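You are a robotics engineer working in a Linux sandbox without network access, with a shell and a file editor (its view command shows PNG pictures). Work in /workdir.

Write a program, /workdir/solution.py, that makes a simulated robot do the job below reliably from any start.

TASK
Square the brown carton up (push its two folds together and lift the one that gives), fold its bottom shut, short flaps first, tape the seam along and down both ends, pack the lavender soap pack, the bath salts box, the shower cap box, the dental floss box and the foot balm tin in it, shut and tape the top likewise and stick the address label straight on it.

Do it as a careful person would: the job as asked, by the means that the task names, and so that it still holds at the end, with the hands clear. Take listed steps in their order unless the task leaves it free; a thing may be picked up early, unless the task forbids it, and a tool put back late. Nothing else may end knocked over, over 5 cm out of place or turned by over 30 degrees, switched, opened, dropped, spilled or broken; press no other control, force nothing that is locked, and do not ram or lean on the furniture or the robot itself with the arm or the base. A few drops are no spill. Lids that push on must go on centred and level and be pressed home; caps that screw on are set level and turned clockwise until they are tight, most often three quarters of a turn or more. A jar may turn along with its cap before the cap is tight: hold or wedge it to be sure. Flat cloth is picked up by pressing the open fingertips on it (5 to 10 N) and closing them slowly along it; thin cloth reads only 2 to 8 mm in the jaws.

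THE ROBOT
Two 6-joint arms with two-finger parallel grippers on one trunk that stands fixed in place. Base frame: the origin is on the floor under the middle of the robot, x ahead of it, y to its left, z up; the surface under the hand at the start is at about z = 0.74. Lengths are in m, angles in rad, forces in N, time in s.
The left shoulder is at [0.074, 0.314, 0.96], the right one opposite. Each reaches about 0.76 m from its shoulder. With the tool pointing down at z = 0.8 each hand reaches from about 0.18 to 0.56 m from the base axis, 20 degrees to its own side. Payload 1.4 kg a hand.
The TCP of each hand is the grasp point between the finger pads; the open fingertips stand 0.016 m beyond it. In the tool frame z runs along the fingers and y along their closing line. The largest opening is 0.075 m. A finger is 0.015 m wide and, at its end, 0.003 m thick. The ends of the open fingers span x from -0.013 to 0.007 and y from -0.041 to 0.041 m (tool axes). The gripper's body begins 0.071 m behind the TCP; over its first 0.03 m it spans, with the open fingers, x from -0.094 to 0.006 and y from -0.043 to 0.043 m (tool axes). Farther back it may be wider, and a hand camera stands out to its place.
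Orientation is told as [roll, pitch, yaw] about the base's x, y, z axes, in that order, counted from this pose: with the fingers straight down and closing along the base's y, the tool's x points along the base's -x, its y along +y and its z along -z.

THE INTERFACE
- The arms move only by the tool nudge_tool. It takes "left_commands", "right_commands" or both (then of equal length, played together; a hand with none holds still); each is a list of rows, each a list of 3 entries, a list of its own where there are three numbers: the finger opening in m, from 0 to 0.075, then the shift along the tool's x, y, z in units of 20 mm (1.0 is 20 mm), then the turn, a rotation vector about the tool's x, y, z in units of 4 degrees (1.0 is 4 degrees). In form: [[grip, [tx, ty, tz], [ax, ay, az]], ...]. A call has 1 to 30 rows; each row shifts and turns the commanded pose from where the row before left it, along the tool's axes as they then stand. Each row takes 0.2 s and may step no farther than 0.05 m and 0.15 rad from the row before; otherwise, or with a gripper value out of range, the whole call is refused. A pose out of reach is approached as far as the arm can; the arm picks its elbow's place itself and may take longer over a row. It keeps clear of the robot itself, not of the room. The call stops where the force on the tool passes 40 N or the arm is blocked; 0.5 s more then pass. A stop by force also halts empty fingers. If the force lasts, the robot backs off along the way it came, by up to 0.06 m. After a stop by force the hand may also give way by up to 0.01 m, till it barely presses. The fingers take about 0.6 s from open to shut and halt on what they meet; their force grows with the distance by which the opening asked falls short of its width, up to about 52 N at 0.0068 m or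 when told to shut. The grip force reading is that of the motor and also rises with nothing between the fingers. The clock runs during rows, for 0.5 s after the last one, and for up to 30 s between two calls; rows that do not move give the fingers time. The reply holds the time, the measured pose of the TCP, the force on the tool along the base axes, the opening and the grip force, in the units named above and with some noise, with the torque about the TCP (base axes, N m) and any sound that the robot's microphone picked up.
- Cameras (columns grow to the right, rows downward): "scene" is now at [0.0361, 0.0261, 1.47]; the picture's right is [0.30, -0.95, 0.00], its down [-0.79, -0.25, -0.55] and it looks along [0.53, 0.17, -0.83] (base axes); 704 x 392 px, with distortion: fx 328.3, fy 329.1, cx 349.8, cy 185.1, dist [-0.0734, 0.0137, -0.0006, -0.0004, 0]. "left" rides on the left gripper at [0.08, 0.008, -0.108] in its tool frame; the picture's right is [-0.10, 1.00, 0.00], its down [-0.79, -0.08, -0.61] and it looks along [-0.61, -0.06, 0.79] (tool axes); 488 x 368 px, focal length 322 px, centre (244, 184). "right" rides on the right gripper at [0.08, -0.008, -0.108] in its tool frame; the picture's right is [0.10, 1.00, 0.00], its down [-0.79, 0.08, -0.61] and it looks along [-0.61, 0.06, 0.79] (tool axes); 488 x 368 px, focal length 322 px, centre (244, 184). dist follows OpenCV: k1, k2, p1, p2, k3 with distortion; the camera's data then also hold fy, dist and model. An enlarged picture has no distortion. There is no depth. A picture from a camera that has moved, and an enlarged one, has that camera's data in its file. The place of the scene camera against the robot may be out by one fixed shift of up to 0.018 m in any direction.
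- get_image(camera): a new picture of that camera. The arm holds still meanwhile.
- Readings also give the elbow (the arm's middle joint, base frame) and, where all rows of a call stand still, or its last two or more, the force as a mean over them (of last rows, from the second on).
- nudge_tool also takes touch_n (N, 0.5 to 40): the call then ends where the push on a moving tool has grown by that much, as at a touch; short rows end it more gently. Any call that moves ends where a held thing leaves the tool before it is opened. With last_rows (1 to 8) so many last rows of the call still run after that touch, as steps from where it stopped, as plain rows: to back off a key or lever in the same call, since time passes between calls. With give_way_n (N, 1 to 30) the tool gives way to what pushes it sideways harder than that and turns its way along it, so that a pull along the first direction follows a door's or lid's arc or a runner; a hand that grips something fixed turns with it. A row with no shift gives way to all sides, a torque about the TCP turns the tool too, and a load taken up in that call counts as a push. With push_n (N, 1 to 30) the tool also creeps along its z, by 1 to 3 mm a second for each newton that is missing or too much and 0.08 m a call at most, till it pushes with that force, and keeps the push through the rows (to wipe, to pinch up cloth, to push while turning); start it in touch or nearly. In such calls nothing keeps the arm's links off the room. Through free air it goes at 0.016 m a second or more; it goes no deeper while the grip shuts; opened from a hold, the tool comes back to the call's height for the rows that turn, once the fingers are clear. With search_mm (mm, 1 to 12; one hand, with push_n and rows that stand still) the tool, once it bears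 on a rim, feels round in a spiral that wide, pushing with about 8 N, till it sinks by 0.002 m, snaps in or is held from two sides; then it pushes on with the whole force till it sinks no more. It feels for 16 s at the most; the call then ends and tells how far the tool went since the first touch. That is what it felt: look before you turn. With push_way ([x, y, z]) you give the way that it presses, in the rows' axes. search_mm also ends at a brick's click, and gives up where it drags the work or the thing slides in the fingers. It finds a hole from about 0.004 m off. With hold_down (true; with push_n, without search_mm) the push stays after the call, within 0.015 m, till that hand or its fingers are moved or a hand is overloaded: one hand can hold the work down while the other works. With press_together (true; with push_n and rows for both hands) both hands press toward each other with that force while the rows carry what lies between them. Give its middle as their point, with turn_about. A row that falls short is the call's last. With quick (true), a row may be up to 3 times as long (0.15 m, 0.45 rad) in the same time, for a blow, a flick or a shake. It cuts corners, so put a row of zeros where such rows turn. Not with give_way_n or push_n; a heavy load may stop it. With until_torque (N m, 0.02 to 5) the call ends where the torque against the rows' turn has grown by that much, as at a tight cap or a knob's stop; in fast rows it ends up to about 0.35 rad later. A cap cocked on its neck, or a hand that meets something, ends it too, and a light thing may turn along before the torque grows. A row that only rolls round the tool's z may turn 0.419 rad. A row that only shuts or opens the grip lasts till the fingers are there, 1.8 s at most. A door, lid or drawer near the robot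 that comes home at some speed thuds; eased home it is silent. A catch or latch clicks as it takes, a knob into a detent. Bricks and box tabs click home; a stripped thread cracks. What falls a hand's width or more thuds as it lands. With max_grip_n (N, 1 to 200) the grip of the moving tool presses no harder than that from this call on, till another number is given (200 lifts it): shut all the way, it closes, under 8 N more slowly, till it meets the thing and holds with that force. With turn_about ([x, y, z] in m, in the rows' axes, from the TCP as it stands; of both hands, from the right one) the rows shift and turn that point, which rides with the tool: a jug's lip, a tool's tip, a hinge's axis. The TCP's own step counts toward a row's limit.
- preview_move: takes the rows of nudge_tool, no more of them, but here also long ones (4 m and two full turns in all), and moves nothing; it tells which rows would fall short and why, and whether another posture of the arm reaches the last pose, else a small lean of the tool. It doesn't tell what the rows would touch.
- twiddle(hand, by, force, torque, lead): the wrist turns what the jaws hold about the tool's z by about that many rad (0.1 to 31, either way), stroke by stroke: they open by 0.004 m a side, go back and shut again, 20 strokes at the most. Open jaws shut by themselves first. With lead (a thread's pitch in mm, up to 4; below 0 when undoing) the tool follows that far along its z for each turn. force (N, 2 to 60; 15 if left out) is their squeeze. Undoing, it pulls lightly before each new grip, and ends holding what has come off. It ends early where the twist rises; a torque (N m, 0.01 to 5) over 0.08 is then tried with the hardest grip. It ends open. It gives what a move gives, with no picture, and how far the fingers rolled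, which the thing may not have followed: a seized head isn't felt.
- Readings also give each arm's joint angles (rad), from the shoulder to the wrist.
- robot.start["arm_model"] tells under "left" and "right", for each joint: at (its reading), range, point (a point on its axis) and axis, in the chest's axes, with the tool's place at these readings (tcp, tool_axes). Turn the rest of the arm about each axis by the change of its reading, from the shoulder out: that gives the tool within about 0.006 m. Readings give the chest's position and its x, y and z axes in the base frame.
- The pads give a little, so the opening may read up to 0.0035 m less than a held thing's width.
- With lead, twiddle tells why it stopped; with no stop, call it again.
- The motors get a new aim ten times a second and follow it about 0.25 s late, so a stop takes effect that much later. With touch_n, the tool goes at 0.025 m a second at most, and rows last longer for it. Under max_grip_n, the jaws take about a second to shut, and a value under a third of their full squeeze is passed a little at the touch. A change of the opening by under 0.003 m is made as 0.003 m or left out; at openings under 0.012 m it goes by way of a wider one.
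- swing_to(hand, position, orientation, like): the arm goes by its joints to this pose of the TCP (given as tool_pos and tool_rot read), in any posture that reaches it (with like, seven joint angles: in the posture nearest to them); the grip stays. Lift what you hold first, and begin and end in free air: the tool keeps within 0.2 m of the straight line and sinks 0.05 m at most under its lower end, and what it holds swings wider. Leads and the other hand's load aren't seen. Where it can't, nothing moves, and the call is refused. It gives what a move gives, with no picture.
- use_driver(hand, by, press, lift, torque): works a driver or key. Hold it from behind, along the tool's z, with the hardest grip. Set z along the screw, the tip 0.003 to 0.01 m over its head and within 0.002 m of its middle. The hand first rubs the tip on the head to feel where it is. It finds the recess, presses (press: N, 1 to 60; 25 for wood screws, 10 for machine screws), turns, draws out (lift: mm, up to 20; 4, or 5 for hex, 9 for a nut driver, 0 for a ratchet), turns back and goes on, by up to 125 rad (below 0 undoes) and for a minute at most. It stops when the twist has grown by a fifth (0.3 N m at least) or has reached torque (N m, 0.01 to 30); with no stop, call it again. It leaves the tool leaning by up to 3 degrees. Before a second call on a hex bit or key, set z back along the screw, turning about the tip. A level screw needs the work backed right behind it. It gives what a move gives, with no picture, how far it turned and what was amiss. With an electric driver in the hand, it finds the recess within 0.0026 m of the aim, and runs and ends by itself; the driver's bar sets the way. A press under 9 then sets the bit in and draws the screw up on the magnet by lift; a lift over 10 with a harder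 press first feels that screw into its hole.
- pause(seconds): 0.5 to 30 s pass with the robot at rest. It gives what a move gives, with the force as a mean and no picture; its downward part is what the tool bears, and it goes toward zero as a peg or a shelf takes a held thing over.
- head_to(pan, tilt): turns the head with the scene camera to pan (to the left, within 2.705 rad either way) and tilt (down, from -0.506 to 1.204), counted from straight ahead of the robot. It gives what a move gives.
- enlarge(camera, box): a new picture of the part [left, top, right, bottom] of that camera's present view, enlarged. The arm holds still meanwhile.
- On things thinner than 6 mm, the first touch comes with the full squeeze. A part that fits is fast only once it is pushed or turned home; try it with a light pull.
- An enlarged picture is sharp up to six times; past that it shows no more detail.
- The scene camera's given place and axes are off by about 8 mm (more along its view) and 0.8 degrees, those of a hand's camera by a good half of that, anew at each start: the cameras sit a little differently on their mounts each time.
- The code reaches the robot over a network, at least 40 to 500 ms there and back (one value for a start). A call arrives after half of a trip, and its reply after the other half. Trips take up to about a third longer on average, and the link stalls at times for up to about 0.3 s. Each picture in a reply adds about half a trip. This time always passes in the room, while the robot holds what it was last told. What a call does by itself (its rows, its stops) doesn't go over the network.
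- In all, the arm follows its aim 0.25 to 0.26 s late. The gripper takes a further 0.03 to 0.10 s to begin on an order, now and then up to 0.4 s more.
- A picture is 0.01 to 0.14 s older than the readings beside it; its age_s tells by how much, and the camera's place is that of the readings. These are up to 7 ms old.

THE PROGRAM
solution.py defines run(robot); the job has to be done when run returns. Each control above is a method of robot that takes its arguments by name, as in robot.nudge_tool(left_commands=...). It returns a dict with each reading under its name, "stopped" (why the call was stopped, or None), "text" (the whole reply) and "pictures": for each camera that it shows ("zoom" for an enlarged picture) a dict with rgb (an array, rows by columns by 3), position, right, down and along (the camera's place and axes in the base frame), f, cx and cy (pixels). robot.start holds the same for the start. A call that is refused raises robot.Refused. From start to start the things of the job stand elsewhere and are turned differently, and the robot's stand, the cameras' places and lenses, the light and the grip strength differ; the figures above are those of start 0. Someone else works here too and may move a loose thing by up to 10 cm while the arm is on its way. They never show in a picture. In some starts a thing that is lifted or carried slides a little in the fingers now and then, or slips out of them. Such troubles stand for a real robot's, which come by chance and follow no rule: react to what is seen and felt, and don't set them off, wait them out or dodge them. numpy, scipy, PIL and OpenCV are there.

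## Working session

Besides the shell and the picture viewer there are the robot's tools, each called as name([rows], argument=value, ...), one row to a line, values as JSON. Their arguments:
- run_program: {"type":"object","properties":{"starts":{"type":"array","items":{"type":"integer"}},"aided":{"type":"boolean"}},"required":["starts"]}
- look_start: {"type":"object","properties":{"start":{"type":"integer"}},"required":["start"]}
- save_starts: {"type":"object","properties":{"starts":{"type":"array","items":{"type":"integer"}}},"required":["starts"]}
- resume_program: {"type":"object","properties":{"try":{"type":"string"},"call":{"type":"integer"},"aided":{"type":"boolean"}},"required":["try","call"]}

Start 0 reads:
clock: 0.0
left_tool_pos: [0.2147, 0.5123, 1.0238]
left_tool_rot: [0.023, 0.003, 0.003]
left_force: [-0.1, -1.6, 0.4]
left_moment: [-0.01, 0.02, 0.01]
left_grip_width: 0.075
left_finger_force: 0.0
left_joint angles: [-0.808, 0.072, 0.0, 1.58, 1.478, 1.59, -0.806]
left_elbow: [0.087, 0.3279, 1.223]
right_tool_pos: [0.2711, -0.0484, 0.9562]
right_tool_rot: [0.005, -0.018, 0.002]
right_force: [-0.1, 0.2, 0.4]
right_moment: [-0.02, -0.04, 0.01]
right_grip_width: 0.075
right_finger_force: 0.1
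right_joint angles: [0.782, 0.318, 0.0, 1.546, 1.262, 1.58, 0.78]
right_elbow: [0.1331, -0.2279, 1.211]
chest position: [-0.0001, 0.0002, 0.9598]
chest axes: [[1.0, -0.0002, 0.0], [0.0002, 1.0, 0.0], [0.0, 0.0, 1.0]]
head pan, tilt: [0.307, 0.986]
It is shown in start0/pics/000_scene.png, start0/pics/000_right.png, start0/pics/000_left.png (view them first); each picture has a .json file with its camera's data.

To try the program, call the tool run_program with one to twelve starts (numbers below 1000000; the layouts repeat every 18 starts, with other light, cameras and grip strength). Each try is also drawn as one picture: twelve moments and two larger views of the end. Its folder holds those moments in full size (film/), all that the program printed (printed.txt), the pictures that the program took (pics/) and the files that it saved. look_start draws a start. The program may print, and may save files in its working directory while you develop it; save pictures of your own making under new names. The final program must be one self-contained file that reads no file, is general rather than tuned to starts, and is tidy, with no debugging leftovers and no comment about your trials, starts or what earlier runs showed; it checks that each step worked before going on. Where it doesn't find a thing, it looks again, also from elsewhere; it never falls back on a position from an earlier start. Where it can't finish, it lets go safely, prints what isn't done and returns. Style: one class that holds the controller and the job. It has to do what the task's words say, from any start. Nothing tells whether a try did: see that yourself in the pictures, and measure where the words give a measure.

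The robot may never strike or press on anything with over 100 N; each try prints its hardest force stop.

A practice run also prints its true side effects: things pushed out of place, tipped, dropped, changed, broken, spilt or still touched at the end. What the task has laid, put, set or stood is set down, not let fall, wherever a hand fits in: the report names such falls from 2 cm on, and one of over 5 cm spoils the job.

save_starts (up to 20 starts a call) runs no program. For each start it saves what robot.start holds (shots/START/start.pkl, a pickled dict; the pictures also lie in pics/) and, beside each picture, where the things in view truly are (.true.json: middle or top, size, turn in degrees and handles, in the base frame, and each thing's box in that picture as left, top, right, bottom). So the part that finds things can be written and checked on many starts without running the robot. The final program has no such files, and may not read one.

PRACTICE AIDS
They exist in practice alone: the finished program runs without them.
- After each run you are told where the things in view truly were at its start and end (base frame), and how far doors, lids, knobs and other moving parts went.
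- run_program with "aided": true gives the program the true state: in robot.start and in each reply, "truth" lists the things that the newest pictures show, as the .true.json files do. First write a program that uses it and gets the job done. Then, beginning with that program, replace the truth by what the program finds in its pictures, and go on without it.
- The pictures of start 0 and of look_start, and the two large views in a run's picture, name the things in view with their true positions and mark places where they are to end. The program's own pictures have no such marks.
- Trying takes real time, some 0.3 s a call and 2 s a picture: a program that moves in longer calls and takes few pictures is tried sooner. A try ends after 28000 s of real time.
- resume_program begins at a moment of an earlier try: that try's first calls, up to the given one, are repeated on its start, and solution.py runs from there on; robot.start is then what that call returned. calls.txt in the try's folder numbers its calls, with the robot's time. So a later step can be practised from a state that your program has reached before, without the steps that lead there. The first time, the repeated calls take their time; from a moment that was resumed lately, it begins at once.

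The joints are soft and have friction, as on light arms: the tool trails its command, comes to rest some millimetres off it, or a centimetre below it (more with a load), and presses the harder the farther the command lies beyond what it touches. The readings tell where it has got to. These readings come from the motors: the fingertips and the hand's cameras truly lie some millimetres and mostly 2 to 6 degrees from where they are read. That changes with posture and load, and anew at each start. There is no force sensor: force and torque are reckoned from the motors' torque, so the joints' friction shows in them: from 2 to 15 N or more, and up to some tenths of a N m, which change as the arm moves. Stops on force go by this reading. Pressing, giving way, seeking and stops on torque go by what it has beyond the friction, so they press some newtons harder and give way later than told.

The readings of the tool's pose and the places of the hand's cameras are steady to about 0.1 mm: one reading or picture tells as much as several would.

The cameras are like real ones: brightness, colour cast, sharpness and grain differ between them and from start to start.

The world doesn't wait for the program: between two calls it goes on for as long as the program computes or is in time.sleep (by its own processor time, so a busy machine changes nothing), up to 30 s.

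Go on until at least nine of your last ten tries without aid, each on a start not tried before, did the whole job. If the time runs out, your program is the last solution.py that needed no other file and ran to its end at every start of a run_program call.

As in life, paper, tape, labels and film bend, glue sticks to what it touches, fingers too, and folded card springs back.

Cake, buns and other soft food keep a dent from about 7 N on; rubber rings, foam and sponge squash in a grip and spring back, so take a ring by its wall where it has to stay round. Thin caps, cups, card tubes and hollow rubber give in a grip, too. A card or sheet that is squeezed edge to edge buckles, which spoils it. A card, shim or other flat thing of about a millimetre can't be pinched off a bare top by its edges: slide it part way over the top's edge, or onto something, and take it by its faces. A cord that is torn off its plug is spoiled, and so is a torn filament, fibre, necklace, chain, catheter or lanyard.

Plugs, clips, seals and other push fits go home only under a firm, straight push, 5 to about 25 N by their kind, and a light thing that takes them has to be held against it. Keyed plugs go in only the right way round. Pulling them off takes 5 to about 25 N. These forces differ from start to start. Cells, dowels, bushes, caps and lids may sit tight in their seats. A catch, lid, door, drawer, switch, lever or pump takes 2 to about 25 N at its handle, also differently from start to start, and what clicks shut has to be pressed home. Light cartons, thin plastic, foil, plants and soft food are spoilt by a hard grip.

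```bash
cd /workdir; ls -laR . | head -50; nproc; free -g; python3 -V; pip list 2>/dev/null
```

```text
.:
total 16
drwxr-xr-x  4 agent agent 4096 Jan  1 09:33 .
drwxr-xr-x 22 root  root  4096 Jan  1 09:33 ..
drwxr-xr-x  2 agent agent 4096 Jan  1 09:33 pics
drwxr-xr-x  3 agent agent 4096 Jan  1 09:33 start0

./pics:
total 8
drwxr-xr-x 2 agent agent 4096 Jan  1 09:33 .
drwxr-xr-x 4 agent agent 4096 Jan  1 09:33 ..

./start0:
total 12
drwxr-xr-x 3 agent agent 4096 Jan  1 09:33 .
drwxr-xr-x 4 agent agent 4096 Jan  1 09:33 ..
drwxr-xr-x 2 agent agent 4096 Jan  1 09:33 pics

./start0/pics:
total 940
drwxr-xr-x 2 agent agent   4096 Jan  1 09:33 .
drwxr-xr-x 3 agent agent   4096 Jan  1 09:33 ..
-rw-r--r-- 1 agent agent    198 Jan  1  1970 000_left.json
-rw-r--r-- 1 agent agent 270137 Jan  1  1970 000_left.png
-rw-r--r-- 1 agent agent    198 Jan  1  1970 000_right.json
-rw-r--r-- 1 agent agent 224146 Jan  1  1970 000_right.png
-rw-r--r-- 1 agent agent    274 Jan  1  1970 000_scene.json
-rw-r--r-- 1 agent agent 443858 Jan  1  1970 000_scene.png
2
               total        used        free      shared  buff/cache   available
Mem:               3           0           3           0           0           3
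Swap:              0           0           0
Python 3.13.15
```

View /workdir/start0/pics/000_scene.png

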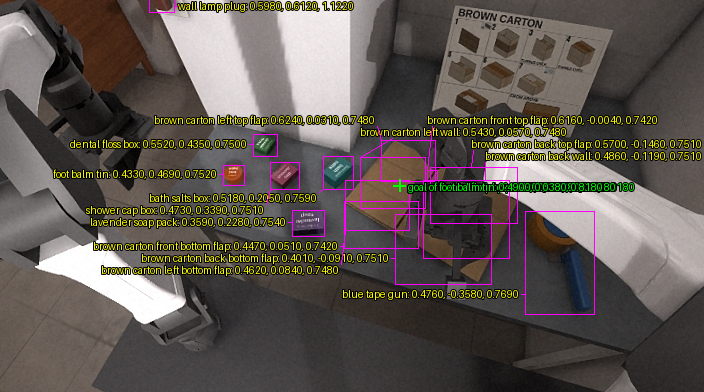

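View /workdir/start0/pics/000_right.png

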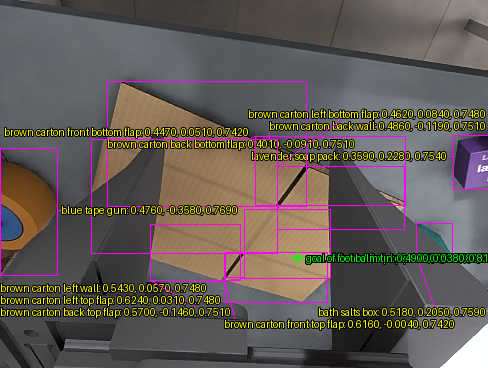

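View /workdir/start0/pics/000_left.png

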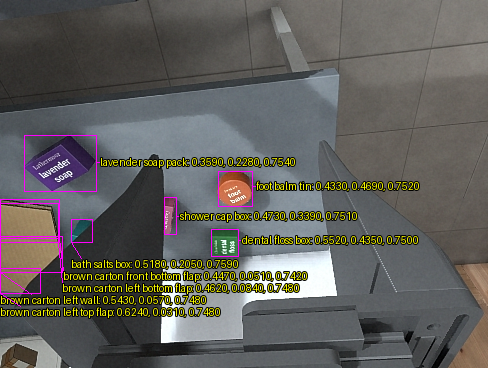

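save_starts(starts=[0,1,2,3,4,5,6,7,8,9,10,11,12,13,14,15,16,17])

```text
shots/0: start.pkl, pics/000_scene.true.json, pics/000_right.true.json, pics/000_left.true.json
shots/1: start.pkl, pics/000_scene.true.json, pics/000_right.true.json, pics/000_left.true.json
shots/2: start.pkl, pics/000_scene.true.json, pics/000_right.true.json, pics/000_left.true.json
shots/3: start.pkl, pics/000_scene.true.json, pics/000_right.true.json, pics/000_left.true.json
shots/4: start.pkl, pics/000_scene.true.json, pics/000_right.true.json, pics/000_left.true.json
shots/5: start.pkl, pics/000_scene.true.json, pics/000_right.true.json, pics/000_left.true.json
shots/6: start.pkl, pics/000_scene.true.json, pics/000_right.true.json, pics/000_left.true.json
shots/7: start.pkl, pics/000_scene.true.json, pics/000_right.true.json, pics/000_left.true.json
shots/8: start.pkl, pics/000_scene.true.json, pics/000_right.true.json, pics/000_left.true.json
shots/9: start.pkl, pics/000_scene.true.json, pics/000_right.true.json, pics/000_left.true.json
shots/10: start.pkl, pics/000_scene.true.json, pics/000_right.true.json, pics/000_left.true.json
shots/11: start.pkl, pics/000_scene.true.json, pics/000_right.true.json, pics/000_left.true.json
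shots/12: start.pkl, pics/000_scene.true.json, pics/000_right.true.json, pics/000_left.true.json
shots/13: start.pkl, pics/000_scene.true.json, pics/000_right.true.json, pics/000_left.true.json
shots/14: start.pkl, pics/000_scene.true.json, pics/000_right.true.json, pics/000_left.true.json
shots/15: start.pkl, pics/000_scene.true.json, pics/000_right.true.json, pics/000_left.true.json
shots/16: start.pkl, pics/000_scene.true.json, pics/000_right.true.json, pics/000_left.true.json
shots/17: start.pkl, pics/000_scene.true.json, pics/000_right.true.json, pics/000_left.true.json
```

```bash
cd /workdir; cat start0/pics/*.json; python3 -c "
import numpy, scipy, cv2, PIL
print(numpy.__version__, scipy.__version__, cv2.__version__, PIL.__version__)
"; python3 -c "import matplotlib" ; python3 -c "import mujoco"; which gcc g++
```

```text
{"position": [0.1359, 0.5181, 1.1316], "right": [0.0946, 0.9952, 0.0227], "down": [0.7893, -0.0889, 0.6074], "along": [0.6066, -0.0396, -0.794], "f": 321.6, "cx": 244.0, "cy": 184.0, "age_s": 0.032}{"position": [0.1902, -0.0576, 1.0624], "right": [-0.0998, 0.995, 0.0034], "down": [0.7759, 0.0758, 0.6263], "along": [0.6229, 0.0652, -0.7796], "f": 321.6, "cx": 244.0, "cy": 184.0, "age_s": 0.027}{"position": [0.0361, 0.0261, 1.47], "right": [0.3027, -0.9531, 0.0], "down": [-0.7949, -0.2525, -0.5518], "along": [0.5259, 0.167, -0.834], "f": 328.3, "cx": 349.8, "cy": 185.1, "fy": 329.1, "dist": [-0.0734, 0.0137, -0.0006, -0.0004, 0], "model": "radial", "age_s": 0.036}2.3.5 1.16.1 4.12.0 12.3.0Traceback (most recent call last):
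  File "<string>", line 1, in <module>
    import matplotlib
ModuleNotFoundError: No module named 'matplotlib'
which: no gcc in (/usr/local/sbin:/usr/local/bin:/usr/sbin:/usr/bin:/sbin:/bin)
which: no g++ in (/usr/local/sbin:/usr/local/bin:/usr/sbin:/usr/bin:/sbin:/bin)
```

```bash
cd /workdir; cat shots/0/pics/000_scene.true.json; echo; python3 -c "
import pickle
d=pickle.load(open('shots/0/start.pkl','rb'))
for k,v in d.items():
    if k=='pictures':
        for c,p in v.items(): print(c,{a:(b if a!='rgb' else b.shape) for a,b in p.items()})
    else: print(k,':',v)
"
```

```text
{"time_s": 0.0, "things": [{"name": "lavender soap pack", "centre": [0.359, 0.228, 0.754], "size": [0.075, 0.05, 0.028], "yaw": 113.0, "tilt": 0, "foot_top_z": [0.74, 0.768], "box": [292, 210, 324, 236]}, {"name": "brown carton inside", "top": [0.49, 0.038, 0.818], "size": [0.208, 0.138], "yaw": -108.0}, {"name": "bath salts box", "centre": [0.518, 0.205, 0.759], "size": [0.07, 0.045, 0.038], "yaw": 156.0, "tilt": 0, "foot_top_z": [0.74, 0.778], "box": [323, 156, 353, 189]}, {"name": "shower cap box", "centre": [0.473, 0.339, 0.751], "size": [0.062, 0.045, 0.022], "yaw": -20.0, "tilt": 0, "foot_top_z": [0.74, 0.762], "box": [270, 162, 299, 189]}, {"name": "dental floss box", "centre": [0.552, 0.435, 0.75], "size": [0.05, 0.045, 0.02], "yaw": 173.0, "tilt": 0, "foot_top_z": [0.74, 0.76], "box": [253, 134, 277, 156]}, {"name": "foot balm tin", "centre": [0.433, 0.469, 0.752], "size": [0.051, 0.051, 0.025], "yaw": 113.0, "tilt": 0, "foot_top_z": [0.74, 0.765], "box": [223, 165, 244, 185]}, {"name": "brown carton back bottom flap", "centre": [0.401, -0.091, 0.751], "handles": [[0.362, -0.116, 0.751]], "moves": "turns", "axis": [-0.31, -0.95, 0.0], "pivot": [0.437, -0.103, 0.751], "now": 0.0, "shut_open":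 [90.0, 0.0], "box": [395, 214, 491, 284]}, {"name": "brown carton front bottom flap", "centre": [0.447, 0.051, 0.742], "handles": [[0.43, 0.095, 0.742]], "moves": "turns", "axis": [0.31, 0.95, 0.0], "pivot": [0.484, 0.04, 0.742], "now": 0.0, "shut_open": [90.0, 0.0], "box": [344, 201, 418, 248]}, {"name": "brown carton back wall", "centre": [0.486, -0.119, 0.751], "moves": "turns", "axis": [-0.95, 0.31, 0.0], "pivot": [0.452, -0.223, 0.749], "now": 178.0, "shut_open": [90.0, 0.0], "box": [423, 180, 509, 258]}, {"name": "brown carton left bottom flap", "centre": [0.462, 0.084, 0.748], "handles": [[0.426, 0.07, 0.749]], "moves": "turns", "axis": [-0.31, -0.95, 0.03], "pivot": [0.498, 0.072, 0.748], "now": 0.0, "shut_open": [90.0, 0.0], "box": [345, 180, 409, 230]}, {"name": "brown carton left wall", "centre": [0.543, 0.057, 0.748], "moves": "turns", "axis": [-0.95, 0.31, 0.0], "pivot": [0.52, -0.014, 0.749], "now": 2.0, "shut_open": [90.0, 0.0], "box": [360, 157, 425, 208]}, {"name": "brown carton back top flap", "centre": [0.57, -0.146, 0.751], "handles": [[0.598, -0.155, 0.751]], "moves": "turns", "axis": [0.31, 0.95, 0.0], "pivot": [0.534, -0.134, 0.751], "now": 0.0, "shut_open": [90.0, 0.0], "box": [430, 167, 517, 223]}, {"name": "wall lamp plug", "centre": [0.598, 0.612, 1.122], "size": [0.034, 0.038, 0.043], "yaw": -90.0, "tilt": 90, "foot_top_z": [1.103, 1.141], "box": [149, -11, 174, 12]}, {"name": "brown carton front top flap", "centre": [0.616, -0.004, 0.742], "handles": [[0.645, -0.013, 0.742]], "moves": "turns", "axis": [-0.31, -0.95, 0.0], "pivot": [0.58, 0.008, 0.742], "now": 0.0, "shut_open": [90.0, 0.0], "box": [427, 170, 437, 181]}, {"name": "blue tape gun", "centre": [0.476, -0.358, 0.769], "size": [0.307, 0.125, 0.058], "yaw": 10.0, "tilt": 0, "foot_top_z":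 [0.74, 0.798], "handles": [[0.387, -0.391, 0.769]], "box": [525, 211, 594, 314]}, {"name": "brown carton left top flap", "centre": [0.624, 0.031, 0.748], "handles": [[0.652, 0.022, 0.748]], "moves": "turns", "axis": [0.31, 0.95, -0.03], "pivot": [0.587, 0.043, 0.748], "now": 0.0, "shut_open": [90.0, 0.0], "box": [381, 140, 435, 181]}]}
stopped : None
text : clock: 0.0
left_tool_pos: [0.2147, 0.5123, 1.0238]
left_tool_rot: [0.023, 0.003, 0.003]
left_force: [-0.1, -1.6, 0.4]
left_moment: [-0.01, 0.02, 0.01]
left_grip_width: 0.075
left_finger_force: 0.0
left_joint angles: [-0.808, 0.072, 0.0, 1.58, 1.478, 1.59, -0.806]
left_elbow: [0.087, 0.3279, 1.223]
right_tool_pos: [0.2711, -0.0484, 0.9562]
right_tool_rot: [0.005, -0.018, 0.002]
right_force: [-0.1, 0.2, 0.4]
right_moment: [-0.02, -0.04, 0.01]
right_grip_width: 0.075
right_finger_force: 0.1
right_joint angles: [0.782, 0.318, 0.0, 1.546, 1.262, 1.58, 0.78]
right_elbow: [0.1331, -0.2279, 1.211]
chest position: [-0.0001, 0.0002, 0.9598]
chest axes: [[1.0, -0.0002, 0.0], [0.0002, 1.0, 0.0], [0.0, 0.0, 1.0]]
head pan, tilt: [0.307, 0.986]
clock : 0.0
left_tool_pos : [0.2147, 0.5123, 1.0238]
left_tool_rot : [0.023, 0.003, 0.003]
left_force : [-0.1, -1.6, 0.4]
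left_moment : [-0.01, 0.02, 0.01]
left_grip_width : 0.075
left_finger_force : 0.0
left_joint angles : [-0.808, 0.072, 0.0, 1.58, 1.478, 1.59, -0.806]
left_elbow : [0.087, 0.3279, 1.223]
right_tool_pos : [0.2711, -0.0484, 0.9562]
right_tool_rot : [0.005, -0.018, 0.002]
right_force : [-0.1, 0.2, 0.4]
right_moment : [-0.02, -0.04, 0.01]
right_grip_width : 0.075
right_finger_force : 0.1
right_joint angles : [0.782, 0.318, 0.0, 1.546, 1.262, 1.58, 0.78]
right_elbow : [0.1331, -0.2279, 1.211]
chest position : [-0.0001, 0.0002, 0.9598]
chest axes : [[1.0, -0.0002, 0.0], [0.0002, 1.0, 0.0], [0.0, 0.0, 1.0]]
head pan, tilt : [0.307, 0.986]
scene {'position': array([0.0361, 0.0261, 1.47  ]), 'right': array([ 0.3027, -0.9531,  0.    ]), 'down': array([-0.7949, -0.2525, -0.5518]), 'along': array([ 0.5259,  0.167 , -0.834 ]), 'f': 328.3, 'cx': 349.8, 'cy': 185.1, 'fy': 329.1, 'dist': array([-0.0734,  0.0137, -0.0006, -0.0004,  0.    ]), 'model': 'radial', 'age_s': 0.036, 'rgb': (392, 704, 3)}
right {'position': array([ 0.1902, -0.0576,  1.0624]), 'right': array([-0.0998,  0.995 ,  0.0034]), 'down': array([0.7759, 0.0758, 0.6263]), 'along': array([ 0.6229,  0.0652, -0.7796]), 'f': 321.6, 'cx': 244.0, 'cy': 184.0, 'age_s': 0.027, 'rgb': (368, 488, 3)}
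left {'position': array([0.1359, 0.5181, 1.1316]), 'right': array([0.0946, 0.9952, 0.0227]), 'down': array([ 0.7893, -0.0889,  0.6074]), 'along': array([ 0.6066, -0.0396, -0.794 ]), 'f': 321.6, 'cx': 244.0, 'cy': 184.0, 'age_s': 0.032, 'rgb': (368, 488, 3)}
arm_model : {'left': {'at': [-0.80879, 0.07103, 0.0, 1.57882, 1.47777, 1.58947, -0.80599], 'range': [[-2.58309, 3.01942], [-1.53589, 2.05949], [0.0, 0.0], [0.03491, 3.05433], [-1.53589, 1.53589], [0.03491, 3.10669], [-2.05949, 2.05949]], 'point': [[0.06, 0.3, -0.0409], [0.0738, 0.3145, 0.0], [0.0738, 0.3145, 0.0], [0.0868, 0.328, 0.2633], [0.2586, 0.5081, 0.3038], [0.2866, 0.5375, 0.2304], [0.2592, 0.5097, 0.1945]], 'axis': [[0.0, 0.0, -1.0], [-0.7235, 0.6904, 0.0], [0.0, 0.0, 0.0], [-0.7235, 0.6904, 0.0], [-0.7235, 0.6904, 0.0], [0.6903, 0.7234, 0.014], [0.0038, -0.0229, 0.9997]], 'slides': [False, False, False, False, False, False, False], 'tcp': [0.2147, 0.5126, 0.0637], 'tool_axes': [[-1.0, -0.003, 0.0038], [-0.0029, 0.9997, 0.023], [-0.0038, 0.0229, -0.9997]]}, 'right': {'at': [0.78226, 0.31817, 0.0, 1.54636, 1.26117, 1.57935, 0.77964], 'range': [[-2.58309, 3.01942], [-1.53589, 2.05949], [0.0, 0.0], [0.03491, 3.05433], [-1.53589, 1.53589], [0.03491, 3.10669], [-2.05949, 2.05949]], 'point': [[0.06, -0.3, -0.0409], [0.0742, -0.2859, 0.0], [0.0742, -0.2859, 0.0], [0.1328, -0.2277, 0.2507], [0.3114, -0.0501, 0.2372], [0.3403, -0.0215, 0.1639], [0.3129, -0.0491, 0.1279]], 'axis': [[0.0, 0.0, 1.0], [-0.7049, 0.7093, 0.0], [0.0, 0.0, 0.0], [-0.7049, 0.7093, 0.0], [-0.7049, 0.7093, 0.0], [-0.7093, -0.7048, -0.0158], [0.0173, 0.0051, -0.9998]], 'slides': [False, False, False, False, False, False, False], 'tcp': [0.2712, -0.0486, -0.0038], 'tool_axes': [[-0.9998, -0.0025, -0.0173], [-0.0026, 1.0, 0.005], [0.0173, 0.0051, -0.9998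]]}}
```

```bash
cd /workdir; mkdir -p v; python3 -c "
from PIL import Image
for b in range(3):
    W=Image.new('RGB',(1408,392*3))
    for i in range(6):
        W.paste(Image.open(f'shots/{b*6+i}/pics/000_scene.png'),((i%2)*704,(i//2)*392))
    W.save(f'v/m{b}.png')
"
```

```text
(no output)
```

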